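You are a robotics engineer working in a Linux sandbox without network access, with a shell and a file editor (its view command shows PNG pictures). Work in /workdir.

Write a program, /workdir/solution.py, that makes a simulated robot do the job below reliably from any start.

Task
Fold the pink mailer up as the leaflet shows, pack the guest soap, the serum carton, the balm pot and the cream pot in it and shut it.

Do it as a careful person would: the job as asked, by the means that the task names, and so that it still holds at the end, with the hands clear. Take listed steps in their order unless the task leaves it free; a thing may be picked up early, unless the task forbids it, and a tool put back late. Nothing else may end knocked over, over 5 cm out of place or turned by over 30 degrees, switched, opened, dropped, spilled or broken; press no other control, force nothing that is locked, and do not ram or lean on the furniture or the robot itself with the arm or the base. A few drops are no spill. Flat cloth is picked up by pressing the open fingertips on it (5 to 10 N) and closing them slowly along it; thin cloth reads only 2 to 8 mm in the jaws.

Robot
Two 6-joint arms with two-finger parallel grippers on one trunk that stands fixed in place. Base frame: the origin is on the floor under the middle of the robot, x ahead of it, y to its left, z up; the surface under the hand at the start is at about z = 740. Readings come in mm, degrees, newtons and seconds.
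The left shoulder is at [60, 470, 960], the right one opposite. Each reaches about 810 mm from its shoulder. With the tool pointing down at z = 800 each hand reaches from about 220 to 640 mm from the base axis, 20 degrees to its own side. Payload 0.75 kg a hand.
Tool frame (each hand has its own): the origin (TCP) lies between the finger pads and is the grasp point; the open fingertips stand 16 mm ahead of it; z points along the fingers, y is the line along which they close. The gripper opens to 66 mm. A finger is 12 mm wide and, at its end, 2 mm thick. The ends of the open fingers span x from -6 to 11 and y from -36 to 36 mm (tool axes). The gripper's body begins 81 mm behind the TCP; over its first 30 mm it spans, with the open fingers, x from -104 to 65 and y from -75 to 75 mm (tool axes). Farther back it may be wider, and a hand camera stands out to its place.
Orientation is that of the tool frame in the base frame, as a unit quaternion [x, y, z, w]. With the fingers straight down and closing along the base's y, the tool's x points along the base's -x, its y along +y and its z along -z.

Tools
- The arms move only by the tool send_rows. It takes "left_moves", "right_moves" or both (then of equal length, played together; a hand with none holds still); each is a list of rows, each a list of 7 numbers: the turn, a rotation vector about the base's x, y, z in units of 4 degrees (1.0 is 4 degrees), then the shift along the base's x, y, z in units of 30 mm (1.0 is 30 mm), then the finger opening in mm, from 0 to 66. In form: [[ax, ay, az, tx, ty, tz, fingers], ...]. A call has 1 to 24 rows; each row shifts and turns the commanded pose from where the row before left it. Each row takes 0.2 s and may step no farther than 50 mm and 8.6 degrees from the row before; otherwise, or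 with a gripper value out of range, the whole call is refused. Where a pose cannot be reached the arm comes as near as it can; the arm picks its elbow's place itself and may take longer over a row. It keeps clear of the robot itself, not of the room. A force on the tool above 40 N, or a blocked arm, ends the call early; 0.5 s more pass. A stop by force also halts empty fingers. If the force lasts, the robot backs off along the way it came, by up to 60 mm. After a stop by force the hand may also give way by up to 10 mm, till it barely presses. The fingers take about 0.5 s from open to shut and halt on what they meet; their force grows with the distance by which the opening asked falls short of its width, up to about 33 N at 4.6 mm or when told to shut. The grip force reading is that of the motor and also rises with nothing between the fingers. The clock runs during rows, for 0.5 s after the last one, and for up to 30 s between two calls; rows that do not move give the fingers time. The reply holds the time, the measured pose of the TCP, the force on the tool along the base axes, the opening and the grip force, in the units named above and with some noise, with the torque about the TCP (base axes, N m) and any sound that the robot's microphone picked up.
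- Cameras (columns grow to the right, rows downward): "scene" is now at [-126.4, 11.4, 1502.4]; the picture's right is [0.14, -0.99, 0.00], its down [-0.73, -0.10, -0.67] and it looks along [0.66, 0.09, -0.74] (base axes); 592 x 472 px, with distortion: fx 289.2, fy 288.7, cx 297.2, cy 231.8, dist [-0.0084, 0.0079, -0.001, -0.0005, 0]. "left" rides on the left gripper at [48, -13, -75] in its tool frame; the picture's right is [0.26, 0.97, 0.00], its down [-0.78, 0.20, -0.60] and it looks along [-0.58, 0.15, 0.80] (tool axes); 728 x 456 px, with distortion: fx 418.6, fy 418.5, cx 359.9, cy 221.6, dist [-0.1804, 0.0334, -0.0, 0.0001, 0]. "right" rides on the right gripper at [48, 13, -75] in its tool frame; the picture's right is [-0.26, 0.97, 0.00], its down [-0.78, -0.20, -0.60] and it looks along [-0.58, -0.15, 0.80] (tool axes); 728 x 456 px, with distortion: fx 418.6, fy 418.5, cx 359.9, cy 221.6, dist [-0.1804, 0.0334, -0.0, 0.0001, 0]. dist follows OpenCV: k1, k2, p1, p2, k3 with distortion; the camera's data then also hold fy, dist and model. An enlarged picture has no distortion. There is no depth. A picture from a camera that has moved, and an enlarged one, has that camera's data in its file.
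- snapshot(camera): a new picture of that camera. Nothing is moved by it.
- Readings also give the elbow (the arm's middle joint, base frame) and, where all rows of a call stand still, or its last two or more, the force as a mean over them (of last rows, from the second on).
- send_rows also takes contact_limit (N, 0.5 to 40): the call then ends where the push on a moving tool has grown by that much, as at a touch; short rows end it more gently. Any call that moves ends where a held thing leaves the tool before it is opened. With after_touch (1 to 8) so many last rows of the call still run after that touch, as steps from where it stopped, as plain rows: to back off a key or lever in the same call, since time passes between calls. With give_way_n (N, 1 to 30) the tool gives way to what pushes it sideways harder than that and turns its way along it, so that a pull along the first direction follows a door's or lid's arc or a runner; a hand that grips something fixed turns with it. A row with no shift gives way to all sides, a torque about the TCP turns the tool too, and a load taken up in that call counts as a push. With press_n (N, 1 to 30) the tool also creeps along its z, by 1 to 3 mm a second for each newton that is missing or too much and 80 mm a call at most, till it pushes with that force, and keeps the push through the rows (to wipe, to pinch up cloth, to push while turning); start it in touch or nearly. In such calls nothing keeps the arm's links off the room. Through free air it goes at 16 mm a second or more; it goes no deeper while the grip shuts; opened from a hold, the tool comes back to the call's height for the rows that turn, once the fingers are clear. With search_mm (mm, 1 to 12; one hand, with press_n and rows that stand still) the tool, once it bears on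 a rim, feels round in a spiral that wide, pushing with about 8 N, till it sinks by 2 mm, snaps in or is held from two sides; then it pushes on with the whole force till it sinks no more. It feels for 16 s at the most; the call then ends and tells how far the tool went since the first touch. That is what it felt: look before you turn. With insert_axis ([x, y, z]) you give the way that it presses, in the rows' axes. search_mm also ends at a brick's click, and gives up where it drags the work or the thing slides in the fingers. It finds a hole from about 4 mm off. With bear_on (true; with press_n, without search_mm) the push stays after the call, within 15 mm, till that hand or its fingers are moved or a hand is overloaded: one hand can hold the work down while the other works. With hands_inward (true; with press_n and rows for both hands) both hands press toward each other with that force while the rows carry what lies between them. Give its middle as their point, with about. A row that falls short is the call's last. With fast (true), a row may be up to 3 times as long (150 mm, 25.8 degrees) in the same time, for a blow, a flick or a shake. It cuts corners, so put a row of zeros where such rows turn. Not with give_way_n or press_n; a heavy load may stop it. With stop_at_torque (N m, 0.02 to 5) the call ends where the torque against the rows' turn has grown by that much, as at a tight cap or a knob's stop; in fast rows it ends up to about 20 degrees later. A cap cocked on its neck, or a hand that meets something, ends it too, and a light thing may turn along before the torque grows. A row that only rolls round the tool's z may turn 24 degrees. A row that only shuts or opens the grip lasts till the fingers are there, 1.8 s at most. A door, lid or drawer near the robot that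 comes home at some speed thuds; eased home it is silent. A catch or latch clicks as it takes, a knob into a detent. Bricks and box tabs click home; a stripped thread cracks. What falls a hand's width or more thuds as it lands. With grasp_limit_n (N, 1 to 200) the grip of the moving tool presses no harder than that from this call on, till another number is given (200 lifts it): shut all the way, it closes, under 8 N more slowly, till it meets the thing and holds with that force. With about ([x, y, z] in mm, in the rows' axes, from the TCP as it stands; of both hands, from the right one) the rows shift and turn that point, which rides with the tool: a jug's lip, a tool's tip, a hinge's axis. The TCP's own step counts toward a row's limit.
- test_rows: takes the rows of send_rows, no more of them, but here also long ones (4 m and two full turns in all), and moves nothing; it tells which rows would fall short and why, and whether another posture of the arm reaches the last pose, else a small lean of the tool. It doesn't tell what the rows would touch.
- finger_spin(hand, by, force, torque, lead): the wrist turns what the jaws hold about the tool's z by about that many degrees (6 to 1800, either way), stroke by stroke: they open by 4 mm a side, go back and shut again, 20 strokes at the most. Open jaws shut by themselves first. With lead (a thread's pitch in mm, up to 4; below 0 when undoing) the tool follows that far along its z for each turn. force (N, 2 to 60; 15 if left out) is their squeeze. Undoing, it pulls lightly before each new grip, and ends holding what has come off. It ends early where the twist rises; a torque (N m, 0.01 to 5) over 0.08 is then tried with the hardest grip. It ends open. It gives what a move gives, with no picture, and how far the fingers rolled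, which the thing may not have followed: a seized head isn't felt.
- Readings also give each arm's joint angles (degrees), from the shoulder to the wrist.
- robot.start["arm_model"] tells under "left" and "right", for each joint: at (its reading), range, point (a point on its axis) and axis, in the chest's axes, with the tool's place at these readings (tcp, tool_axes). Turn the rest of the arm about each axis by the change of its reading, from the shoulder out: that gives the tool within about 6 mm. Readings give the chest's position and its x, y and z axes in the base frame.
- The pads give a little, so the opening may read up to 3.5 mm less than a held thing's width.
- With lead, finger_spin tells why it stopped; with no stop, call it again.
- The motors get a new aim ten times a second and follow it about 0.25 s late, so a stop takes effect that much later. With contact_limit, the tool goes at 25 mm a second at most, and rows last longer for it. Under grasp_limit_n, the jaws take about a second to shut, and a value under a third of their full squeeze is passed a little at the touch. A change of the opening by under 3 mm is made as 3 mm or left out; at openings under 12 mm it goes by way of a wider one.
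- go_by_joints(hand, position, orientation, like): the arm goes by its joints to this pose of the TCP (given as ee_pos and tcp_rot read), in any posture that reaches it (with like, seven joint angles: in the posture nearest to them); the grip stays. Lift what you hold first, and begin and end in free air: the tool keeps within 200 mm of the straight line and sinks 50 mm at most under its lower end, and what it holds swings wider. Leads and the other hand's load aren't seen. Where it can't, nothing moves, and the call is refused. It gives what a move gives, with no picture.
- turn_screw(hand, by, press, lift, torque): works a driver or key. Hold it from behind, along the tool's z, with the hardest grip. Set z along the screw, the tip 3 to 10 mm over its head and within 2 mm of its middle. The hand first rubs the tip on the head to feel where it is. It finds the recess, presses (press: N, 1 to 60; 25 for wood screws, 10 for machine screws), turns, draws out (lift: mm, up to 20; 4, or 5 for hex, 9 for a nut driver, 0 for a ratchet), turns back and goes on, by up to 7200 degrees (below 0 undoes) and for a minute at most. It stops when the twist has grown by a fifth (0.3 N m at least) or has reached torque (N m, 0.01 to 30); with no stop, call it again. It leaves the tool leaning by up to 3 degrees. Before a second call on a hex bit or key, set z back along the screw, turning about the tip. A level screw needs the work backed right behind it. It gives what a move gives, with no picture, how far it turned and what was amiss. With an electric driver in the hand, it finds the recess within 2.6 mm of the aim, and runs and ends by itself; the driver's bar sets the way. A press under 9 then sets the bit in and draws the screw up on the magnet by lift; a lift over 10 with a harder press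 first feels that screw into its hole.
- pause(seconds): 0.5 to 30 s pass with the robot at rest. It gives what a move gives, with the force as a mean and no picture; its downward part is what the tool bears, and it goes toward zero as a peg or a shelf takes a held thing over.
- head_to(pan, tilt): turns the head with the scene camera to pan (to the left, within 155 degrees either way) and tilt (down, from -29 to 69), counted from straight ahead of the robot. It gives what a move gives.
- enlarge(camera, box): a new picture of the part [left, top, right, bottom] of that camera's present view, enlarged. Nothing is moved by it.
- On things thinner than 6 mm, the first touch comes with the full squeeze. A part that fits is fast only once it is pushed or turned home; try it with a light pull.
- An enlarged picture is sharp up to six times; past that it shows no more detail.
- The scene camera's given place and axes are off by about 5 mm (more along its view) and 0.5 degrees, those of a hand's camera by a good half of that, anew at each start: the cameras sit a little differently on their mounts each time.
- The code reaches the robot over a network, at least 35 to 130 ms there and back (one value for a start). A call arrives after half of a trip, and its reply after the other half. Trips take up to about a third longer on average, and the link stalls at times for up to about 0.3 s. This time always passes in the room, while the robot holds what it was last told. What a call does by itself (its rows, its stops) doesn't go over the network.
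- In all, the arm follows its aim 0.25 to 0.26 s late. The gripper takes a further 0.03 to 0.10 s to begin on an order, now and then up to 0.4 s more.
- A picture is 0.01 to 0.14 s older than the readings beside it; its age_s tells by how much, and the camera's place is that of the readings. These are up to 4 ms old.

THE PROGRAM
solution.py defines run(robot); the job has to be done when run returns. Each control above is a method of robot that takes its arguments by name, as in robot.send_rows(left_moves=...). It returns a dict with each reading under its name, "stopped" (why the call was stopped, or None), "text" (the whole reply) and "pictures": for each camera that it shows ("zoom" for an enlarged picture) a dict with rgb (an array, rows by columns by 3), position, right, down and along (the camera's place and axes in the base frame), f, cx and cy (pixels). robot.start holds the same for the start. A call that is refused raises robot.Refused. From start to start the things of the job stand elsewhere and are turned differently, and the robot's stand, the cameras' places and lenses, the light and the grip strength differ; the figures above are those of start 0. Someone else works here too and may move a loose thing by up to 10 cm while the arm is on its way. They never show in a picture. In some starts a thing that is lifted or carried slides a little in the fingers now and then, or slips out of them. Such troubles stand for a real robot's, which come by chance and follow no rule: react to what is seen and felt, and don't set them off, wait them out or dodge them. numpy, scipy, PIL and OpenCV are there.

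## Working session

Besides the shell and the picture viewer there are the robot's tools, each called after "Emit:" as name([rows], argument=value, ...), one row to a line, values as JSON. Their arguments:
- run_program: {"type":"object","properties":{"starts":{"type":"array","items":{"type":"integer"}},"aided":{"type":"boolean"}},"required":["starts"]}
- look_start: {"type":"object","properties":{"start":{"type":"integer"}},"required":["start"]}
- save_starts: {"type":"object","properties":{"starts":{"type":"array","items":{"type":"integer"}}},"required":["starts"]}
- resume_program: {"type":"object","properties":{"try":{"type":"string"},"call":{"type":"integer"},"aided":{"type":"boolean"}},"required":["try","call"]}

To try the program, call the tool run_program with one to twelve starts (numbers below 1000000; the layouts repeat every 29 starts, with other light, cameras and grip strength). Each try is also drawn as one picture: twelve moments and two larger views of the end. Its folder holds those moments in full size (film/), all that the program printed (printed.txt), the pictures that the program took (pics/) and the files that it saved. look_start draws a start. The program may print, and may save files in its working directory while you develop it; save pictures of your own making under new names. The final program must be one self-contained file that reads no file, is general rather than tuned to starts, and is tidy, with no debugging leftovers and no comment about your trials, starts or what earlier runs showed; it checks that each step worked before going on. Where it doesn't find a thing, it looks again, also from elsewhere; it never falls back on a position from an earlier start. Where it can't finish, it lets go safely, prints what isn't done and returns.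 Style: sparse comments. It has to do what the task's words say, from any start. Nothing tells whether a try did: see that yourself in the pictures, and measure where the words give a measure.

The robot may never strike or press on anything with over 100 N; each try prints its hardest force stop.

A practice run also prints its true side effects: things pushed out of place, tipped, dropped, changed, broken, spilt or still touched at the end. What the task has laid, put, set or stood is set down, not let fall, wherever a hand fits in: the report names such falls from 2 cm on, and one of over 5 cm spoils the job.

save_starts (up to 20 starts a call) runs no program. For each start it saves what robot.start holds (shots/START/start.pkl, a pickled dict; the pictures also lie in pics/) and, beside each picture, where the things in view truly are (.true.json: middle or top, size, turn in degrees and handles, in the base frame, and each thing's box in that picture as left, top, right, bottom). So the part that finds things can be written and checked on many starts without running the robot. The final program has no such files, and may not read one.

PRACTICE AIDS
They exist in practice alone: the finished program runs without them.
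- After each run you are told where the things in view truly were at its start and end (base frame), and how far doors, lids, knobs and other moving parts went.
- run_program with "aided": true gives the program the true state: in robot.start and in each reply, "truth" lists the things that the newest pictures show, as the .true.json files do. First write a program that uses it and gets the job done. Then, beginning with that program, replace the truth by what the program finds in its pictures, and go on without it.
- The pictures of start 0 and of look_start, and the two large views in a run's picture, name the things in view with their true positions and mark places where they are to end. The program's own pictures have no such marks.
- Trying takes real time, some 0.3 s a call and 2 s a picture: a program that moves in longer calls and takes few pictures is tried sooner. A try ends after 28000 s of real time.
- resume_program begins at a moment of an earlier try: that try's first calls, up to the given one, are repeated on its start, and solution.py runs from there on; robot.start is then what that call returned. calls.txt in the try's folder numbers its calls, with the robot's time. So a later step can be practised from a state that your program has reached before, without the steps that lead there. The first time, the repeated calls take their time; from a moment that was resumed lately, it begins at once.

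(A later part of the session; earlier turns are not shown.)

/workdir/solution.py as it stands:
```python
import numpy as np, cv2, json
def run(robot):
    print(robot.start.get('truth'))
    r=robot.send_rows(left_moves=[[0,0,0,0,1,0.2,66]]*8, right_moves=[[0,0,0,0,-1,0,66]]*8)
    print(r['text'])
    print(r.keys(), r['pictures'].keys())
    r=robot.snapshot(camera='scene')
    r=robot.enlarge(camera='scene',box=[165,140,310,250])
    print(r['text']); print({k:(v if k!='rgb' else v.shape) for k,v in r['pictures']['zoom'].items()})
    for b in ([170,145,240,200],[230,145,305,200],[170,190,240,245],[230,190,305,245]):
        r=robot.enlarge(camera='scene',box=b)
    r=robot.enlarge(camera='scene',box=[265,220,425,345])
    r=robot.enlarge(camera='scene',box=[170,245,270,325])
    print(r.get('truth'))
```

Emit:
run_program(starts=[0], aided=true)

```text
start 0: the program ran to its end; ended at 3 s after 9 calls; force stops 0; side effects: none; picture: runs/003_start0/film.png
truly, at the start (base frame, mm): pink mailer middle [331.0, -65.0, 741.0], turned -112.0 degrees; guest soap middle [237.0, 336.0, 758.0], turned -89.0 degrees; pink mailer inside top [334.0, -66.0, 743.0], turned -112.0 degrees; serum carton middle [330.0, 244.0, 759.0], turned -98.0 degrees; balm pot middle [234.0, 243.0, 757.0], turned -83.0 degrees; cream pot middle [333.0, 334.0, 759.0], turned -105.0 degrees; sample board middle [282.0, 289.0, 744.0], turned -93.0 degrees; pink mailer front wall middle [251.0, -33.0, 741.0], turned to 0.0 degrees (shut 90.0, open 0.0); mailer leaflet middle [586.0, 305.0, 873.0], turned -83.0 degrees; pink mailer left front ear middle [295.0, 73.0, 741.0], turned to -0.0 degrees (shut 90.0, open 0.0); pink mailer left outer wall middle [376.0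, 49.0, 741.0], turned to -0.0 degrees (shut 90.0, open 0.0); pink mailer right front ear middle [210.0, -141.0, 741.0], turned to -0.0 degrees (shut 90.0, open 0.0); pink mailer left wall top middle [388.0, 79.0, 741.0], turned to 0.0 degrees (shut 90.0, open 0.0); pink mailer back wall middle [410.0, -97.0, 741.0], turned to -0.0 degrees (shut 90.0, open 0.0); pink mailer right outer wall middle [285.0, -179.0, 741.0], turned to -0.0 degrees (shut 90.0, open 0.0); pink mailer left back ear middle [451.0, 11.0, 741.0], turned to 0.0 degrees (shut 90.0, open 0.0)
truly, at the end (base frame, mm): pink mailer middle [331.0, -65.0, 741.0], turned -112.0 degrees; guest soap middle [237.0, 336.0, 758.0], turned -89.0 degrees; pink mailer inside top [334.0, -66.0, 743.0], turned -112.0 degrees; serum carton middle [330.0, 244.0, 759.0], turned -98.0 degrees; balm pot middle [234.0, 243.0, 757.0], turned -83.0 degrees; cream pot middle [333.0, 334.0, 759.0], turned -105.0 degrees; pink mailer right inner wall middle [262.0, -238.0, 741.0], turned to 0.0 degrees (shut 90.0, open 0.0); pink mailer right wall top middle [273.0, -209.0, 741.0], turned to 0.0 degrees (shut 90.0, open 0.0); pink mailer right outer wall middle [285.0, -179.0, 741.0], turned to -0.0 degrees (shut 90.0, open 0.0); pink mailer right back ear middle [366.0, -203.0, 741.0], turned to 0.0 degrees (shut 90.0, open 0.0); pink mailer right front ear middle [210.0, -141.0, 741.0], turned to -0.0 degrees (shut 90.0, open 0.0); pink mailer right lid wing middle [451.0, -224.0, 741.0], turned to 0.0 degrees (shut 90.0, open 0.0); pink mailer back wall middle [410.0, -97.0, 741.0], turned to -0.0 degrees (shut 90.0, open 0.0); pink mailer front wall middle [251.0, -33.0, 741.0], turned to 0.0 degrees (shut 90.0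, open 0.0); orange cloth middle [294.0, -523.0, 765.0], its own corners [[380.0, -498.0, 745.0], [362.0, -568.0, 745.0], [328.0, -565.0, 750.0], [233.0, -440.0, 745.0]], 26% lying open; pink mailer lid middle [488.0, -128.0, 741.0], turned to -0.0 degrees (shut 90.0, open 0.0)
truly, parts that move: pink mailer front wall turns from 90 (shut) to 0 (open) degrees: 0 at the start, 0 to 0 on the way, 0 at the end; pink mailer left front ear turns from 90 (shut) to 0 (open) degrees: -0 at the start, -0 to -0 on the way, -0 at the end; pink mailer left outer wall turns from 90 (shut) to 0 (open) degrees: -0 at the start, -0 to -0 on the way, -0 at the end; pink mailer right front ear turns from 90 (shut) to 0 (open) degrees: -0 at the start, -0 to -0 on the way, -0 at the end; pink mailer left wall top turns from 90 (shut) to 0 (open) degrees: 0 at the start, 0 to 0 on the way, 0 at the end; pink mailer back wall turns from 90 (shut) to 0 (open) degrees: -0 at the start, -0 to -0 on the way, -0 at the end; pink mailer right outer wall turns from 90 (shut) to 0 (open) degrees: -0 at the start, -0 to -0 on the way, -0 at the end; pink mailer left back ear turns from 90 (shut) to 0 (open) degrees: 0 at the start, 0 to 0 on the way, 0 at the end
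': -98.0, 'tilt': 0, 'foot_top_z': [748.0, 770.0]}, {'name': 'balm pot', 'centre': [234.0, 243.0, 757.0], 'size': [40.0, 40.0, 18.0], 'yaw': -83.0, 'tilt': 0, 'foot_top_z': [748.0, 766.0]}, {'name': 'cream pot', 'centre': [333.0, 334.0, 759.0], 'size': [38.0, 38.0, 22.0], 'yaw': -105.0, 'tilt': 0, 'foot_top_z': [748.0, 770.0]}, {'name': 'pink mailer right inner wall', 'centre': [262.0, -238.0, 741.0], 'handles': [[254.0, -258.0, 741.0]], 'moves': 'turns', 'axis': [-0.93, 0.37, 0.0], 'pivot': [272.0, -212.0, 741.0], 'now': 0.0, 'shut_open': [90.0, 0.0]}, {'name': 'pink mailer right wall top', 'centre': [273.0, -209.0, 741.0], 'moves': 'turns', 'axis': [-0.93, 0.37, 0.0], 'pivot': [275.0, -206.0, 741.0], 'now': 0.0, 'shut_open': [90.0, 0.0]}, {'name': 'pink mailer right outer wall', 'centre': [285.0, -179.0, 741.0], 'moves': 'turns', 'axis': [-0.93, 0.37, 0.0], 'pivot': [296.0, -152.0, 741.0], 'now': -0.0, 'shut_open': [90.0, 0.0]}, {'name': 'pink mailer right back ear', 'centre': [366.0, -203.0, 741.0], 'handles': [[356.0, -220.0, 741.0]], 'moves': 'turns', 'axis': [-0.93, 0.37, 0.0], 'pivot': [378.0, -180.0, 741.0], 'now': 0.0, 'shut_open': [90.0, 0.0]}, {'name': 'pink mailer right front ear', 'centre': [210.0, -141.0, 741.0], 'handles': [[206.0, -160.0, 741.0]], 'moves': 'turns', 'axis': [-0.93, 0.37, 0.0], 'pivot': [217.0, -117.0, 741.0], 'now': -0.0, 'shut_open': [90.0, 0.0]}, {'name': 'pink mailer right lid wing', 'centre': [451.0, -224.0, 741.0], 'handles': [[454.0, -247.0, 741.0]], 'moves': 'turns', 'axis': [-0.93, 0.37, 0.0], 'pivot': [456.0, -203.0, 741.0], 'now': 0.0, 'shut_open': [90.0, 0.0]}, {'name': 'pink mailer back wall', 'centre': [410.0, -97.0, 741.0], 'moves': 'turns', 'axis': [-0.37, -0.93, 0.0], 'pivot': [383.0, -86.0, 741.0], 'now': -0.0, 'shut_open':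 [90.0, 0.0]}, {'name': 'pink mailer front wall', 'centre': [251.0, -33.0, 741.0], 'moves': 'turns', 'axis': [0.37, 0.93, 0.0], 'pivot': [278.0, -44.0, 741.0], 'now': 0.0, 'shut_open': [90.0, 0.0]}, {'name': 'orange cloth', 'centre': [294.0, -523.0, 765.0], 'corners': [[292.0, -626.0, 749.0], [381.0, -485.0, 747.0], [233.0, -440.0, 745.0], [182.0, -517.0, 769.0]], 'top_z': 804.0, 'own_corners': [[380.0, -498.0, 745.0], [362.0, -568.0, 745.0], [328.0, -565.0, 750.0], [233.0, -440.0, 745.0]], 'lies_open': 0.26}, {'name': 'pink mailer lid', 'centre': [488.0, -128.0, 741.0], 'moves': 'turns', 'axis': [-0.37, -0.93, 0.0], 'pivot': [437.0, -107.0, 741.0], 'now': -0.0, 'shut_open': [90.0, 0.0]}]
```

```bash
cd /workdir; ls -R runs/003_start0; cat runs/003_start0/calls.txt; cut -c1-1500 runs/003_start0/printed.txt | sed -n 2,60p
```

```text
runs/003_start0:
calls.txt
film
film.png
pics
printed.txt
solution.py

runs/003_start0/film:
00_0s.png
01_0s.png
02_0s.png
03_2s.png
04_2s.png
05_2s.png
06_2s.png
07_2s.png
08_2s.png
09_3s.png
10_3s.png
11_3s.png

runs/003_start0/pics:
000_left.json
000_left.png
000_right.json
000_right.png
000_scene.json
000_scene.png
002_scene.json
002_scene.png
003_zoom.json
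003_zoom.png
004_zoom.json
004_zoom.png
005_zoom.json
005_zoom.png
006_zoom.json
006_zoom.png
007_zoom.json
007_zoom.png
008_zoom.json
008_zoom.png
009_zoom.json
009_zoom.png
1 2.2 s send_rows
2 2.3 s snapshot
3 2.5 s enlarge
4 2.6 s enlarge
5 2.7 s enlarge
6 2.9 s enlarge
7 3.0 s enlarge
8 3.1 s enlarge
9 3.3 s enlarge
time: 2.2
left_ee_pos: [310.1, 568.3, 1054.8]
left_tcp_rot: [0.001, 1.0, -0.002, -0.011]
left_ft_force: [-1.3, -2.0, -1.3]
left_torque: [-0.02, -0.02, 0.04]
left_finger_gap: 66.1
left_grip_force: 0.1
left_joint angles: [-21.3, -16.2, 0.0, 108.2, -0.3, 89.4, -21.4]
left_elbow: [34.9, 460.1, 1264.8]
right_ee_pos: [288.6, -258.4, 1057.6]
right_tcp_rot: [-0.003, 1.0, -0.006, -0.008]
right_ft_force: [0.6, 1.8, 0.8]
right_torque: [-0.03, 0.02, -0.05]
right_finger_gap: 66.1
right_grip_force: 0.1
right_joint angles: [42.8, -8.3, 0.0, 99.9, 0.1, 89.6, 42.4]
right_elbow: [71.0, -459.0, 1264.8]
left joints allow a turn about the tool's z of: [150.0, -190.0]
right joints allow a turn about the tool's z of: [130.0, -210.0]
chest position: [0.0, 0.1, 960.1]
chest axes: [[1.0, 0.0, 0.0], [0.0, 1.0, 0.0], [0.0, 0.0, 1.0]]
head pan, tilt: [8.0, 47.8]
dict_keys(['stopped', 'text', 'time', 'left_ee_pos', 'left_tcp_rot', 'left_ft_force', 'left_torque', 'left_finger_gap', 'left_grip_force', 'left_joint angles', 'left_elbow', 'right_ee_pos', 'right_tcp_rot', 'right_ft_force', 'right_torque', 'right_finger_gap', 'right_grip_force', 'right_joint angles', 'right_elbow', "left joints allow a turn about the tool's z of", "right joints allow a turn about the tool's z of", 'chest position', 'chest axes', 'head pan, tilt', 'truth', 'pictures']) dict_keys([])
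4.08 times; it has an f, cx and cy of its own
{'position': array([-126.4,   11.4, 1502.4]), 'right': array([ 0.1396, -0.9902,  0.    ]), 'down': array([-0.7339, -0.1034, -0.6714]), 'along': array([ 0.6648,  0.0937, -0.7411]), 'f': 1179.7, 'cx': 539.6, 'cy': 388.2, 'age_s': 0.016, 'rgb': (476, 592, 3)}
[{'name': 'pink mailer', 'centre': [331.0, -65.0, 741.0], 'size': [186.0, 113.0, 3.0], 'yaw': -112.0, 'tilt': 0, 'foot_top_z': [740.0, 743.0]}, {'name': 'guest soap', 'centre': [237.0, 336.0, 758.0], 'size': [58.0, 38.0, 20.0], 'yaw': -89.0, 'tilt': 0, 'foot_top_z': [748.0, 768.0]}, {'name': 'pink mailer inside', 'top': [334.0, -66.0, 743.0], 'size': [142.0, 86.0], 'yaw': -112.0}, {'name': 'serum carton', 'centre': [330.0, 244.0, 759.0], 'size': [62.0, 22.0, 22.0], 'yaw': -98.0, 'tilt': 0, 'foot_top_z': [748.0, 770.0]}, {'name': 'balm pot', 'centre': [234.0, 243.0, 757.0], 'size': [40.0, 40.0, 18.0], 'yaw': -83.0, 'tilt': 0, 'foot_top_z': [748.0, 766.0]}, {'name': 'cream pot', 'centre': [333.0, 334.0, 759.0], 'size': [38.0, 38.0, 22.0], 'yaw': -105.0, 'tilt': 0, 'foot_top_z': [748.0, 770.0]}, {'name': 'pink mailer right inner wall', 'centre': [262.0, -238.0, 741.0], 'handles': [[254.0, -258.0, 741.0]], 'moves': 'turns', 'axis': [-0.93, 0.37, 0.0], 'pivot': [272.0, -212.0, 741.0], 'now': 0.0, 'shut_open': [90.0, 0.0]}, {'name': 'pink mailer right wall top', 'centre': [273.0, -209.0, 741.0], 'moves': 'turns', 'axis': [-0.93, 0.37, 0.0], 'pivot': [275.0, -206.0, 741.0], 'now': 0.0, 'shut_open': [90.0, 0.0]}, {'name': 'pink mailer right outer wall', 'centre': [285.0, -179.0, 741.0], 'moves': 'turns', 'axis': [-0.93, 0.37, 0.0], 'pivot': [296.0, -152.0, 741.0], 'now': -0.0, 'shut_open': [90.0, 0.0]}, {'name': 'pink mailer right back ear', 'centre': [366.0, -203.0, 741.0], 'handles
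```

View /workdir/runs/003_start0/film.png

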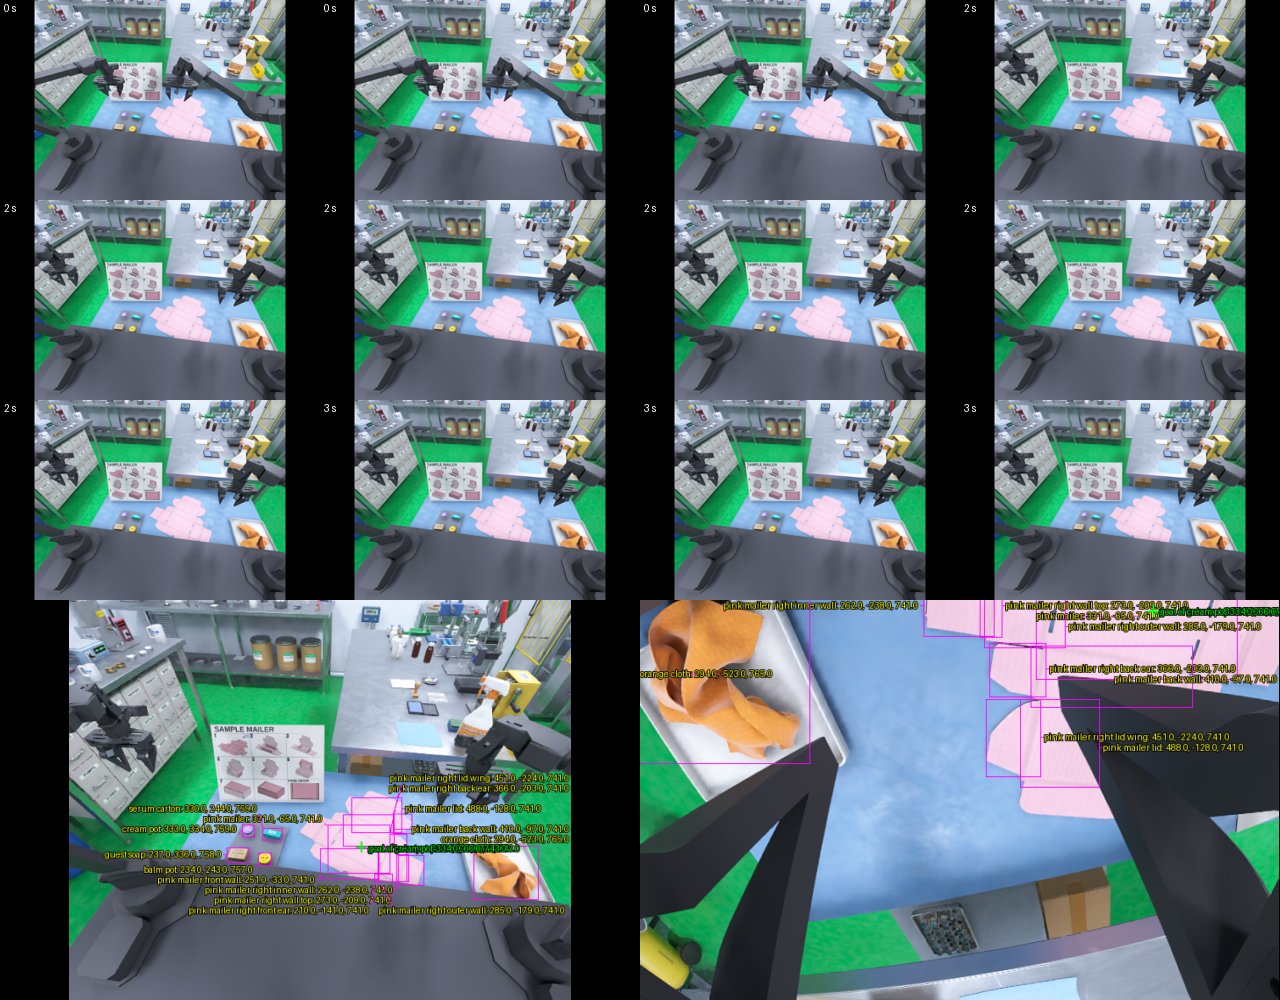

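```bash
cd /workdir; python3 - <<'E'
import cv2, numpy as np
p='runs/003_start0/pics/'
ims=[cv2.imread(p+f'00{i}_zoom.png') for i in range(3,10)]
print([i.shape for i in ims])
r=lambda i: cv2.resize(i,(800,620),interpolation=cv2.INTER_CUBIC)
cv2.imwrite('tmp/a.png',np.vstack([np.hstack([r(ims[1]),r(ims[2])]),np.hstack([r(ims[3]),r(ims[4])])]))
cv2.imwrite('tmp/b.png',np.hstack([r(ims[5]),r(ims[6])]))
E
```

```text
[(476, 592, 3), (476, 592, 3), (476, 592, 3), (476, 592, 3), (476, 592, 3), (476, 592, 3), (476, 592, 3)]
```

View /workdir/tmp/a.png

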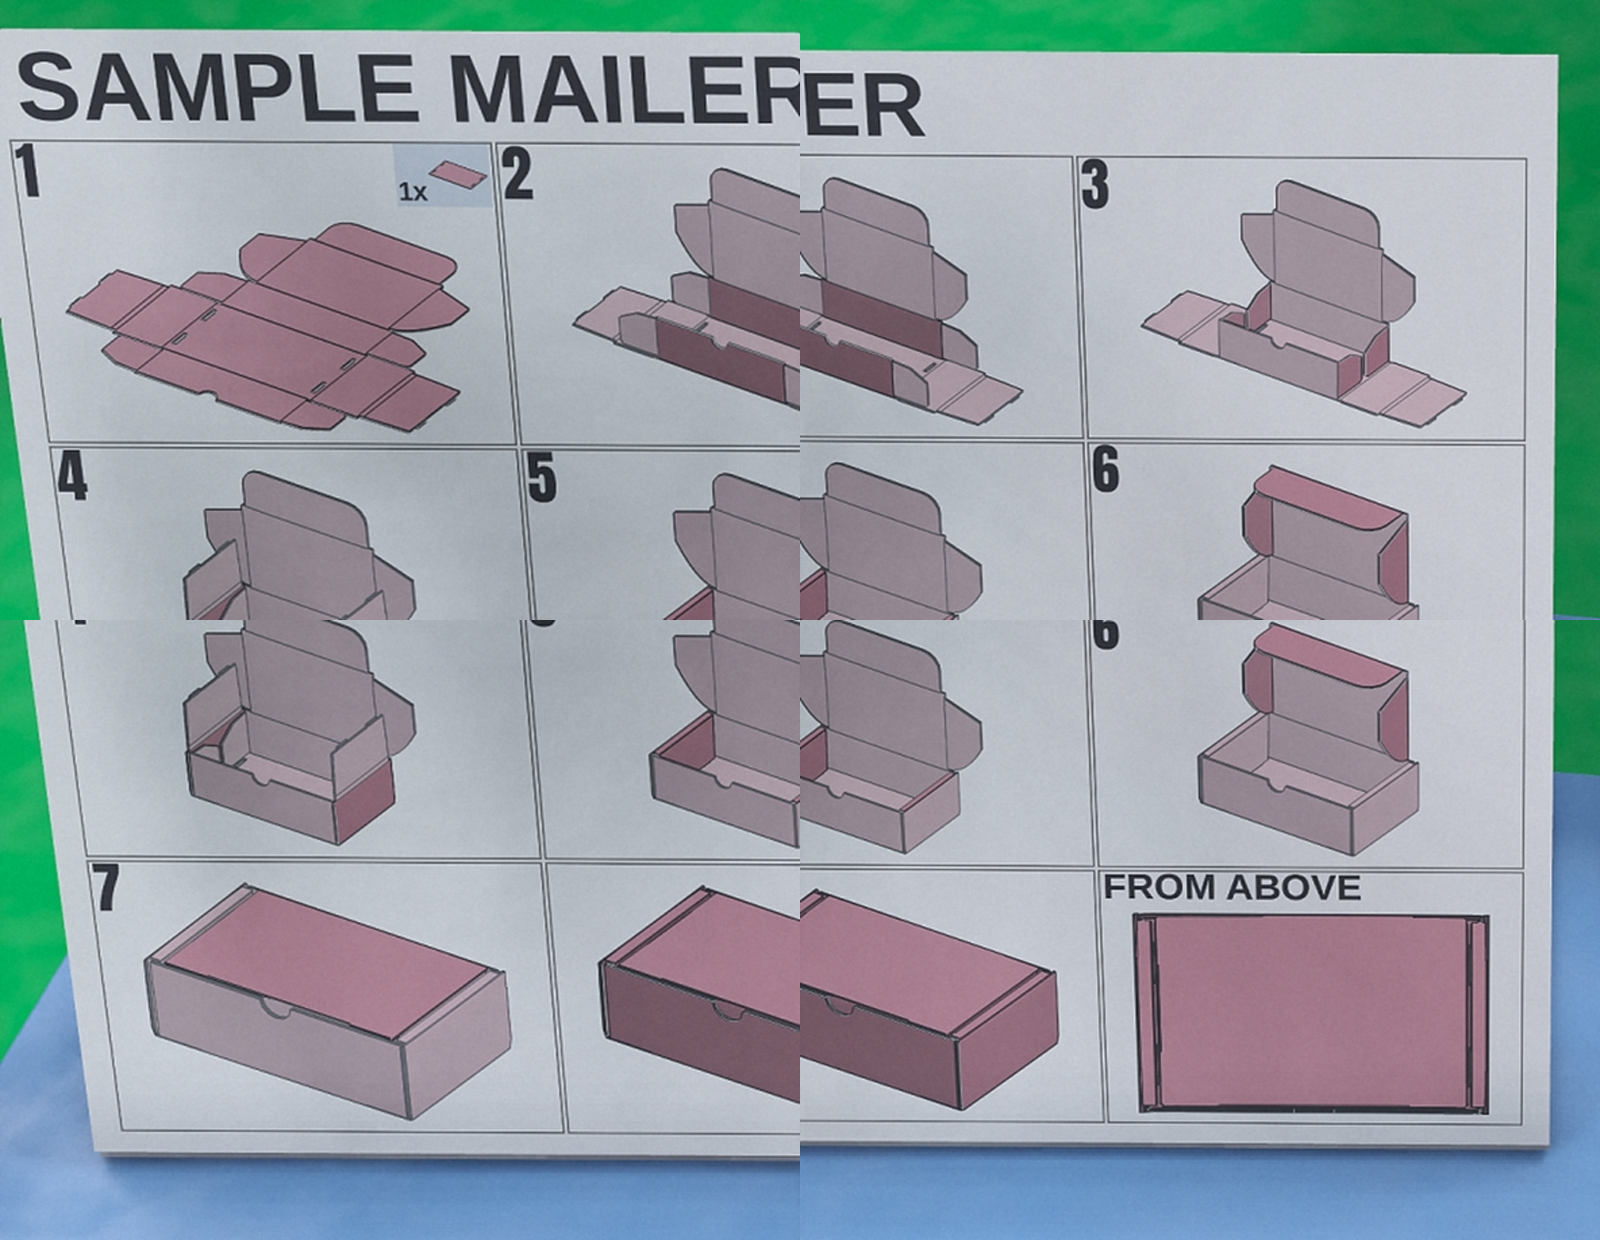

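View /workdir/tmp/b.png

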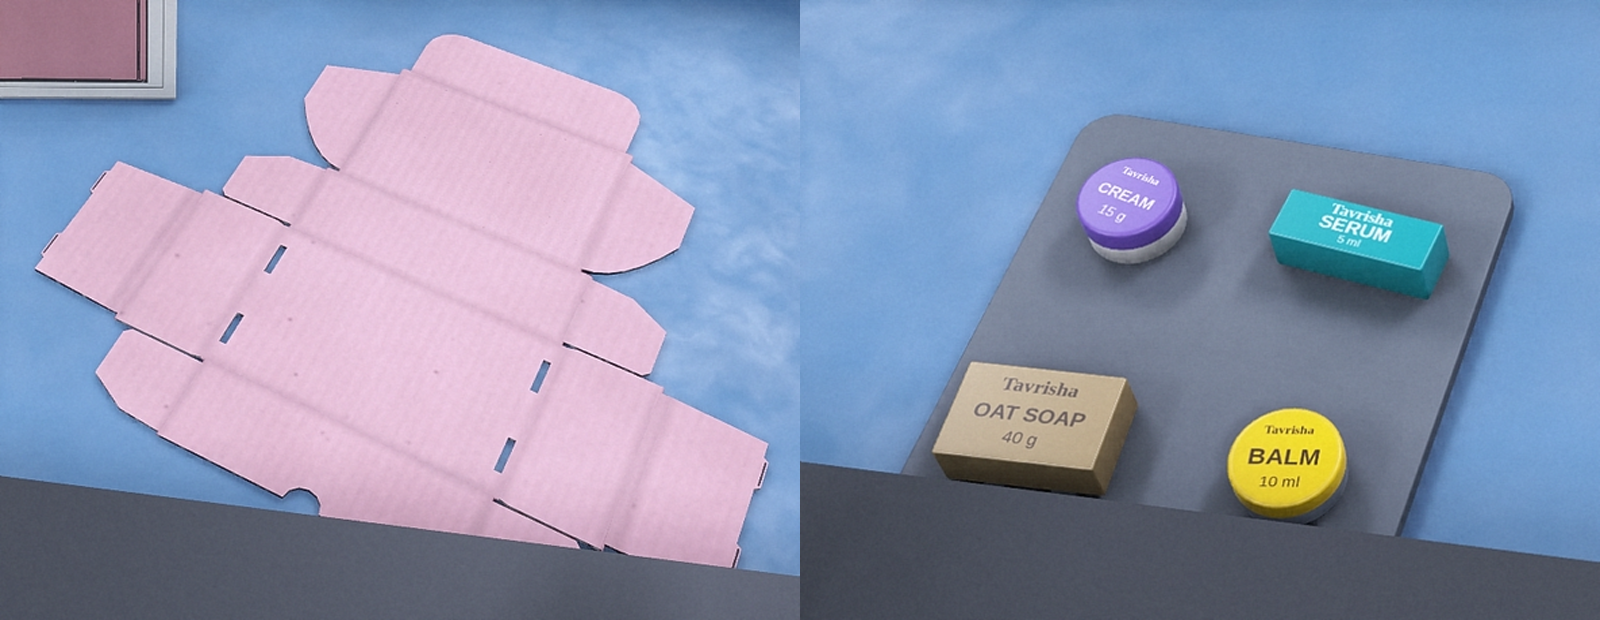

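```bash
mkdir -p /workdir/dev; cd /workdir/dev; cat > base0.py <<'E'
import numpy as np, cv2, json, pickle, os, sys, time
from scipy.spatial.transform import Rotation as Rot
np.set_printoptions(precision=1, suppress=True, linewidth=160)
DOWN=np.array([[-1.,0,0],[0,1,0],[0,0,-1]])
def rv(v): return Rot.from_rotvec(np.radians(v)).as_matrix()
def rz(a): return rv([0,0,a])
def ry(a): return rv([0,a,0])
def rx(a): return rv([a,0,0])
def logr(R): return np.degrees(Rot.from_matrix(R).as_rotvec())
class Bot:
    def __init__(s,robot):
        s.r=robot; s.last=robot.start; s.log=[]; s.n=0
        s.cmd={h:list(s.pose(h)) for h in ('left','right')}
        s.grip={h:min(66,max(0,s.last[h+'_finger_gap'])) for h in ('left','right')}
    def pose(s,h):
        return np.array(s.last[h+'_ee_pos']),Rot.from_quat(s.last[h+'_tcp_rot']).as_matrix()
    def call(s,name,**k):
        r=getattr(s.r,name)(**k); s.n+=1
        if 'left_ee_pos' in r: s.last=r
        s.log.append((name,k,{a:b for a,b in r.items() if a!='pictures'},{c:{a:b for a,b in p.items() if a!='rgb'} for c,p in r.get('pictures',{}).items()}))
        return r
    def save(s): pickle.dump(s.log,open('log.pkl','wb'))
    def move(s,left=None,right=None,step=30,turn=7,hold=0,**k):
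        tg={h:t for h,t in (('left',left),('right',right)) if t is not None}
        n=1; d={}
        for h,t in tg.items():
            p=s.cmd[h][0] if t[0] is None else np.array(t[0],float); R=s.cmd[h][1] if t[1] is None else t[1]
            g=t[2] if len(t)>2 else s.grip[h]
            d[h]=(p-s.cmd[h][0],logr(R@s.cmd[h][1].T),g)
            n=max(n,int(np.ceil(np.linalg.norm(d[h][0])/step)),int(np.ceil(np.linalg.norm(d[h][1])/turn)))
        rows={h:[[*(v[1]/n/4),*(v[0]/n/30),v[2]]]*n+[[0,0,0,0,0,0,v[2]]]*hold for h,v in d.items()}
        for i in range(0,n+hold,24):
            r=s.call('send_rows',**{h+'_moves':[[float(x) for x in q] for q in v[i:i+24]] for h,v in rows.items()},**k)
            if r['stopped']:
                print('STOPPED',r['stopped']); 
                for h in tg: s.cmd[h]=list(s.pose(h)); s.grip[h]=d[h][2]
                return r
        for h,v in d.items():
            s.cmd[h]=[s.cmd[h][0]+v[0],rv(v[1])@s.cmd[h][1]]; s.grip[h]=v[2]
        return r
    def show(s,h,tag=''):
        p,R=s.pose(h)
        print(s.n,tag,h,'p',p,'err',p-s.cmd[h][0],'rot',logr(R@s.cmd[h][1].T),'F',np.array(s.last[h+'_ft_force']),'gap',s.last[h+'_finger_gap'])
    def zoom(s,P,half,cam='scene'):
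        c=s.cams[cam]; v=np.array(P)-c['position']
        z=v@c['along']; u=c['cx']+c['f']*(v@c['right'])/z; w=c['cy']+c['f']*(v@c['down'])/z
        a=half*c['f']/z; H,W=c['rgb'].shape[:2]; b=a*H/W
        return s.call('enlarge',camera=cam,box=[int(max(0,u-a)),int(max(0,w-b)),int(min(W,u+a)),int(min(H,w+b))])
    def snap(s,cam):
        r=s.call('snapshot',camera=cam)
        if not hasattr(s,'cams'): s.cams={}
        s.cams[cam]=r['pictures'][cam]; return r
def thing(r,name):
    for t in r.get('truth',[]):
        if t['name']==name: return t
E
cat > e2.py <<'E'
def run(robot):
    print(os.getcwd(), os.listdir('.'))
    b=Bot(robot)
    m=thing(robot.start,'pink mailer'); c=np.array(m['centre']); Rm=rz(m['yaw'])
    b.move(left=([330,400,1050],DOWN),right=([330,-520,1050],DOWN))
    b.snap('scene')
    b.zoom(c+Rm@[0,50,0],260)
    for q in ([-140,0,0],[140,0,0],[0,-60,0],[-80,170,0],[80,170,0]):
        b.zoom(c+Rm@q,130)
    # repeatability
    for i in range(3):
        b.move(right=([400,-250,950],DOWN)); b.show('right')
        b.move(right=([400,-250,950],DOWN)); b.show('right','again')
        b.move(right=([330,-400,1000],DOWN)); b.show('right')
    # gripper pictures
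    P=np.array([330,-150,1000.])
    for R in (DOWN, rz(90)@DOWN, rz(-90)@DOWN):
        b.move(right=(P,R,66)); b.show('right')
        b.zoom(P+[0,0,70],170)
    b.move(right=(P,DOWN))
    b.move(right=([400,-100,1000],rz(90)@ry(-90)@DOWN,66)); b.show('right')
    b.zoom([400,-170,1000],170)
    b.move(right=(None,None,0),hold=4)
    b.zoom([400,-170,1000],170)
    b.zoom([400,-130,1000],80)
    b.move(right=([400,-100,1000],ry(-90)@rz(90)@ry(-90)@DOWN,0)); b.show('right')
    b.zoom([400,-170,1000],170)
    b.zoom([400,-130,1000],80)
    b.snap('right')
    b.save()
E
cat base0.py e2.py > ../solution.py
```

```text
(no output)
```

Emit:
run_program(starts=[10], aided=true)

```text
start 10: the program ran to its end; ended at 36 s after 34 calls; force stops 0; side effects: none; picture: runs/004_start10/film.png
truly, at the start (base frame, mm): pink mailer middle [440.0, -250.0, 741.0], turned -117.0 degrees; guest soap middle [552.0, 170.0, 758.0], turned 97.0 degrees; pink mailer inside top [443.0, -251.0, 743.0], turned -117.0 degrees; serum carton middle [450.0, 252.0, 759.0], turned 88.0 degrees; balm pot middle [545.0, 263.0, 757.0], turned 103.0 degrees; cream pot middle [456.0, 162.0, 759.0], turned 81.0 degrees; pink mailer front wall middle [364.0, -212.0, 741.0], turned to 0.0 degrees (shut 90.0, open 0.0); sample board middle [502.0, 212.0, 744.0], turned 93.0 degrees; pink mailer left front ear middle [416.0, -109.0, 741.0], turned to -0.0 degrees (shut 90.0, open 0.0); pink mailer left outer wall middle [495.0, -140.0, 741.0], turned to -0.0 degrees (shut 90.0, open 0.0); pink mailer back wall middle [516.0, -288.0, 741.0], turned to -0.0 degrees (shut 90.0, open 0.0); pink mailer left wall top middle [509.0, -111.0, 741.0], turned to 0.0 degrees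 (shut 90.0, open 0.0); pink mailer right front ear middle [313.0, -315.0, 741.0], turned to -0.0 degrees (shut 90.0, open 0.0); pink mailer right outer wall middle [385.0, -359.0, 741.0], turned to -0.0 degrees (shut 90.0, open 0.0); pink mailer left back ear middle [566.0, -185.0, 741.0], turned to 0.0 degrees (shut 90.0, open 0.0); pink mailer left inner wall middle [523.0, -83.0, 741.0], turned to 0.0 degrees (shut 90.0, open 0.0)
truly, at the end (base frame, mm): pink mailer middle [440.0, -250.0, 741.0], turned -117.0 degrees; guest soap middle [552.0, 170.0, 758.0], turned 97.0 degrees; serum carton middle [450.0, 252.0, 759.0], turned 88.0 degrees; balm pot middle [545.0, 263.0, 757.0], turned 103.0 degrees; cream pot middle [456.0, 162.0, 759.0], turned 81.0 degrees; pink mailer front wall middle [364.0, -212.0, 741.0], turned to 0.0 degrees (shut 90.0, open 0.0); pink mailer left front ear middle [416.0, -109.0, 741.0], turned to -0.0 degrees (shut 90.0, open 0.0); pink mailer left outer wall middle [495.0, -140.0, 741.0], turned to -0.0 degrees (shut 90.0, open 0.0); pink mailer left wall top middle [509.0, -111.0, 741.0], turned to 0.0 degrees (shut 90.0, open 0.0); pink mailer left inner wall middle [523.0, -83.0, 741.0], turned to 0.0 degrees (shut 90.0, open 0.0); pink mailer right outer wall middle [385.0, -359.0, 741.0], turned to -0.0 degrees (shut 90.0, open 0.0); pink mailer back wall middle [516.0, -288.0, 741.0], turned to -0.0 degrees (shut 90.0, open 0.0); pink mailer left back ear middle [566.0, -185.0, 741.0], turned to 0.0 degrees (shut 90.0, open 0.0); pink mailer right inner wall middle [356.0, -417.0, 741.0], turned to 0.0 degrees (shut 90.0, open 0.0); pink mailer right back ear middle [464.0, -390.0, 741.0], turned to 0.0 degrees (shut 90.0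, open 0.0); sample board middle [502.0, 212.0, 744.0], turned 93.0 degrees
truly, parts that move: pink mailer front wall turns from 90 (shut) to 0 (open) degrees: 0 at the start, 0 to 0 on the way, 0 at the end; pink mailer left front ear turns from 90 (shut) to 0 (open) degrees: -0 at the start, -0 to -0 on the way, -0 at the end; pink mailer left outer wall turns from 90 (shut) to 0 (open) degrees: -0 at the start, -0 to -0 on the way, -0 at the end; pink mailer back wall turns from 90 (shut) to 0 (open) degrees: -0 at the start, -0 to -0 on the way, -0 at the end; pink mailer left wall top turns from 90 (shut) to 0 (open) degrees: 0 at the start, 0 to 0 on the way, 0 at the end; pink mailer right front ear turns from 90 (shut) to 0 (open) degrees: -0 at the start, -0 to -0 on the way, -0 at the end; pink mailer right outer wall turns from 90 (shut) to 0 (open) degrees: -0 at the start, -0 to -0 on the way, -0 at the end; pink mailer left back ear turns from 90 (shut) to 0 (open) degrees: 0 at the start, 0 to 0 on the way, 0 at the end
/workdir/runs/004_start10 ['.link', 'solution.py', 'printed.txt', 'pics']
9  right p [ 397.5 -253.6  950.8] err [-2.5 -3.6  0.8] rot [0.  0.2 0.1] F [-0.6 -1.1 -0.5] gap 66.0
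10 again right p [ 398.3 -253.3  950.7] err [-1.7 -3.3  0.7] rot [0.  0.2 0.1] F [-2.6 -1.3 -0.1] gap 66.0
11  right p [ 333.  -397.6 1003.9] err [3.  2.4 3.9] rot [ 0.5 -0.2 -0.1] F [2.1 0.2 0. ] gap 66.0
12  right p [ 397.8 -254.1  951.7] err [-2.2 -4.1  1.7] rot [0.1 0.2 0.1] F [-1.5 -0.9 -1.2] gap 66.0
13 again right p [ 398.6 -253.6  951.6] err [-1.4 -3.6  1.6] rot [ 0.1  0.1 -0.1] F [-2.2 -0.1  0.7] gap 66.0
14  right p [ 333.1 -396.6 1001.9] err [3.1 3.4 1.9] rot [ 0.3 -0.2 -0.1] F [1.5 2.1 0.5] gap 66.0
15  right p [ 396.3 -251.9  952.6] err [-3.7 -1.9  2.6] rot [0.1 0.1 0. ] F [-1.4 -2.  -0.3] gap 66.0
16 again right p [ 396.9 -251.6  952.9] err [-3.1 -1.6  2.9] rot [0.1 0.1 0. ] F [-1.7 -1.1 -0.3] gap 66.0
17  right p [ 332.3 -398.6 1002.6] err [2.3 1.4 2.6] rot [ 0.5 -0.2 -0.1] F [1.7 1.2 0.6] gap 66.0
18  right p [ 329.2 -151.7  998.5] err [-0.8 -1.7 -1.5] rot [-0.2 -0.2  0.1] F [-1.8 -2.  -0.1] gap 66.0
20  right p [ 327.5 -149.8 1000.7] err [-2.5  0.2  0.7] rot [ 0.2  1.6 -0.3] F [-1.4 -0.5  0. ] gap 66.0
23  right p [ 330.2 -149.9 1001.1] err [0.2 0.1 1.1] rot [ -2.4  -0.1 -44.8] F [0.4 0.  0.5] gap 66.0
26  right p [ 329.6 -145.7  998.9] err [-70.4 -45.7  -1.1] rot [ -41.9 -100.2  103.6] F [1.7 2.2 0.7] gap 66.0
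31  right p [ 329.7 -148.  1003.3] err [-70.3 -48.    3.3] rot [-103.9 -100.9  -41. ] F [0.9 0.2 2.1] gap 0.0
```

```bash
cd /workdir; python3 - <<'E'
import pickle
L=pickle.load(open('runs/004_start10/log.pkl','rb'))
for i in (19,21,22,24,25):
    print(i+1,L[i][0],L[i][2]['stopped']); print(L[i][2]['text'][:900]); print()
E
ls runs/004_start10/pics; cat runs/004_start10/calls.txt | tr '\n' ';'
```

```text
20 send_rows None
time: 23.1
left_ee_pos: [331.5, 396.8, 1052.7]
left_tcp_rot: [0.001, 1.0, -0.005, -0.001]
left_ft_force: [1.7, -1.1, 0.4]
left_torque: [0.0, -0.02, 0.0]
left_finger_gap: 66.0
left_grip_force: 0.0
left_joint angles: [14.7, -14.7, 0.0, 107.1, 0.6, 87.6, 14.5]
left_elbow: [42.1, 475.1, 1265.1]
right_ee_pos: [327.5, -149.8, 1000.7]
right_tcp_rot: [-0.705, 0.709, 0.011, -0.009]
right_ft_force: [-1.4, -0.5, 0.0]
right_torque: [-0.05, -0.03, -0.04]
right_finger_gap: 66.0
right_grip_force: 0.2
right_joint angles: [49.5, 12.5, 0.0, 85.1, 1.3, 83.3, -40.5]
right_elbow: [140.0, -376.0, 1240.0]
right joints allow a turn about the tool's z of: [210.0, -130.0]
chest position: [-0.0, -0.1, 959.9]
chest axes: [[1.0, 0.0, 0.0], [0.0, 1.0, 0.0], [0.0, 0.0, 1.0]]
head pan, tilt: [-8.6, 61.4]

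22 send_rows None
time: 28.0
left_ee_pos: [331.5, 396.8, 1052.7]
left_tcp_rot: [0.001, 1.0, -0.005, -0.001]
left_ft_force: [2.6, -0.8, 1.0]
left_torque: [-0.01, -0.01, 0.05]
left_finger_gap: 66.0
left_grip_force: 0.0
left_joint angles: [14.7, -14.7, 0.0, 107.1, 0.6, 87.6, 14.5]
left_elbow: [42.1, 475.1, 1265.1]
right_ee_pos: [330.5, -150.2, 1001.1]
right_tcp_rot: [0.923, 0.384, -0.014, 0.015]
right_ft_force: [0.7, 0.7, 0.1]
right_torque: [0.0, 0.05, -0.03]
right_finger_gap: 66.0
right_grip_force: 0.0
right_joint angles: [50.2, 13.7, 0.0, 83.3, -0.8, 85.3, -175.0]
right_elbow: [142.9, -370.9, 1237.2]
right hand out of reach, approached as far as the arm can: row 21 (row 21: joint 6 at its end (1 is at the shoulder); short by 1.0 mm and 7.0 degrees)
right joints allow a turn about the tool's z of: [350.0, 0.0]
chest position: [-0.0, -0.1, 959.9]
chest axes: [[1.0, 0.0, 0.0], [0.0, 1.0, 0.0], [0.0, 0.0, 1.0]

23 send_rows None
time: 28.8
left_ee_pos: [331.5, 396.8, 1052.7]
left_tcp_rot: [0.001, 1.0, -0.005, -0.001]
left_ft_force: [3.3, -1.5, 0.3]
left_torque: [0.01, -0.05, -0.01]
left_finger_gap: 66.0
left_grip_force: 0.1
left_joint angles: [14.7, -14.7, 0.0, 107.1, 0.6, 87.6, 14.5]
left_elbow: [42.1, 475.1, 1265.1]
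right_ee_pos: [330.2, -149.9, 1001.1]
right_tcp_rot: [0.923, 0.384, -0.014, 0.015]
right_ft_force: [0.4, 0.0, 0.5]
right_torque: [-0.01, 0.05, -0.05]
right_finger_gap: 66.0
right_grip_force: 0.0
right_joint angles: [50.2, 13.7, 0.0, 83.3, -0.8, 85.3, -175.0]
right_elbow: [142.9, -370.9, 1237.2]
right hand out of reach, approached as far as the arm can: row 1 (row 1: joint 6 at its end (1 is at the shoulder); short by 1.0 mm and 7.0 degrees)
right joints allow a turn about the tool's z of: [350.0, 0.0]
chest position: [-0.0, -0.1, 959.9]
chest axes: [[1.0, 0.0, 0.0], [0.0, 1.0, 0.0], [0.0, 0.0, 1.0]

25 send_rows None
time: 29.7
left_ee_pos: [331.5, 396.8, 1052.7]
left_tcp_rot: [0.001, 1.0, -0.005, -0.001]
left_ft_force: [1.1, -1.2, 0.9]
left_torque: [0.02, -0.02, 0.01]
left_finger_gap: 66.0
left_grip_force: 0.1
left_joint angles: [14.7, -14.7, 0.0, 107.1, 0.6, 87.6, 14.5]
left_elbow: [42.1, 475.1, 1265.1]
right_ee_pos: [330.1, -148.9, 1001.3]
right_tcp_rot: [0.922, 0.388, -0.012, 0.016]
right_ft_force: [0.2, 0.9, 0.2]
right_torque: [0.03, 0.05, -0.05]
right_finger_gap: 66.0
right_grip_force: 0.0
right_joint angles: [50.4, 13.7, 0.0, 83.3, -1.0, 85.1, -175.1]
right_elbow: [142.1, -371.1, 1237.0]
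right hand out of reach, approached as far as the arm can: row 1 (row 1: joint 6 at its end (1 is at the shoulder); short by 1.0 mm and 7.0 degrees)
right joints allow a turn about the tool's z of: [350.0, 0.0]
chest position: [-0.0, -0.1, 959.9]
chest axes: [[1.0, 0.0, 0.0], [0.0, 1.0, 0.0], [0.0, 0.0, 1.0]]


26 send_rows None
time: 30.5
left_ee_pos: [331.5, 396.8, 1052.7]
left_tcp_rot: [0.001, 1.0, -0.005, -0.001]
left_ft_force: [1.8, -0.7, 0.7]
left_torque: [0.0, -0.02, 0.06]
left_finger_gap: 66.0
left_grip_force: 0.0
left_joint angles: [14.7, -14.7, 0.0, 107.1, 0.6, 87.6, 14.5]
left_elbow: [42.1, 475.1, 1265.1]
right_ee_pos: [329.6, -145.7, 998.9]
right_tcp_rot: [0.92, 0.392, -0.005, 0.017]
right_ft_force: [1.7, 2.2, 0.7]
right_torque: [-0.02, 0.09, -0.01]
right_finger_gap: 66.0
right_grip_force: 0.1
right_joint angles: [50.9, 13.7, 0.0, 83.7, -1.4, 83.9, -175.2]
right_elbow: [141.1, -370.2, 1237.0]
right hand out of reach, approached as far as the arm can: row 1 (row 1: joint 6 at its end (1 is at the shoulder); short by 4.0 mm and 6.0 degrees)
right joints allow a turn about the tool's z of: [350.0, 0.0]
chest position: [-0.0, -0.1, 959.9]
chest axes: [[1.0, 0.0, 0.0], [0.0, 1.0, 0.0], [0.0, 0.0, 1.0]]
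he

000_left.json
000_left.png
000_right.json
000_right.png
000_scene.json
000_scene.png
002_scene.json
002_scene.png
003_zoom.json
003_zoom.png
004_zoom.json
004_zoom.png
005_zoom.json
005_zoom.png
006_zoom.json
006_zoom.png
007_zoom.json
007_zoom.png
008_zoom.json
008_zoom.png
021_zoom.json
021_zoom.png
024_zoom.json
024_zoom.png
028_zoom.json
028_zoom.png
031_zoom.json
031_zoom.png
033_zoom.json
033_zoom.png
034_zoom.json
034_zoom.png
037_zoom.json
037_zoom.png
038_zoom.json
038_zoom.png
039_right.json
039_right.png
1 2.8 s send_rows;2 3.0 s snapshot;3 3.1 s enlarge;4 3.2 s enlarge;5 3.3 s enlarge;6 3.3 s enlarge;7 3.4 s enlarge;8 3.5 s enlarge;9 6.1 s send_rows;10 6.9 s send_rows;11 8.7 s send_rows;12 10.5 s send_rows;13 11.3 s send_rows;14 13.1 s send_rows;15 14.9 s send_rows;16 15.7 s send_rows;17 17.4 s send_rows;18 19.9 s send_rows;19 19.9 s enlarge;20 23.1 s send_rows;21 23.2 s enlarge;22 28.0 s send_rows;23 28.8 s send_rows;24 28.9 s enlarge;25 29.7 s send_rows;26 30.5 s send_rows;27 30.6 s enlarge;28 32.6 s send_rows;29 32.6 s enlarge;30 32.7 s enlarge;31 36.0 s send_rows;32 36.0 s enlarge;33 36.1 s enlarge;34 36.2 s snapshot;
```

```bash
cd /workdir; cat > dev/mont.py <<'E'
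import cv2, numpy as np, sys, glob, os
def mont(files,out,cols=3,w=592):
    ims=[]
    for f in files:
        im=cv2.imread(f); h=int(w*0.8)
        s=min(w/im.shape[1],h/im.shape[0]); im=cv2.resize(im,None,fx=s,fy=s,interpolation=cv2.INTER_AREA if s<1 else cv2.INTER_CUBIC)
        c=np.zeros((h,w,3),np.uint8); c[:im.shape[0],:im.shape[1]]=im[:h,:w]
        cv2.putText(c,os.path.basename(f)[:-4],(4,18),0,0.6,(0,0,255),2); ims.append(c)
    while len(ims)%cols: ims.append(np.zeros_like(ims[0]))
    cv2.imwrite(out,np.vstack([np.hstack(ims[i:i+cols]) for i in range(0,len(ims),cols)]))
if __name__=='__main__':
    d=sorted(glob.glob('/workdir/runs/%s*'%sys.argv[1]))[-1]
    cols=int(sys.argv[2]); w=int(sys.argv[3]); fs=[]
    for p in sys.argv[4:]: fs+=sorted(glob.glob(f'{d}/pics/{p}.png')+glob.glob(f'{d}/{p}.png'))
    print(len(fs)); mont(fs,'/workdir/tmp/m.png',cols,w)
E
python3 dev/mont.py 004 3 592 '02*zoom' '031*' 003* 039*
```

```text
6
```

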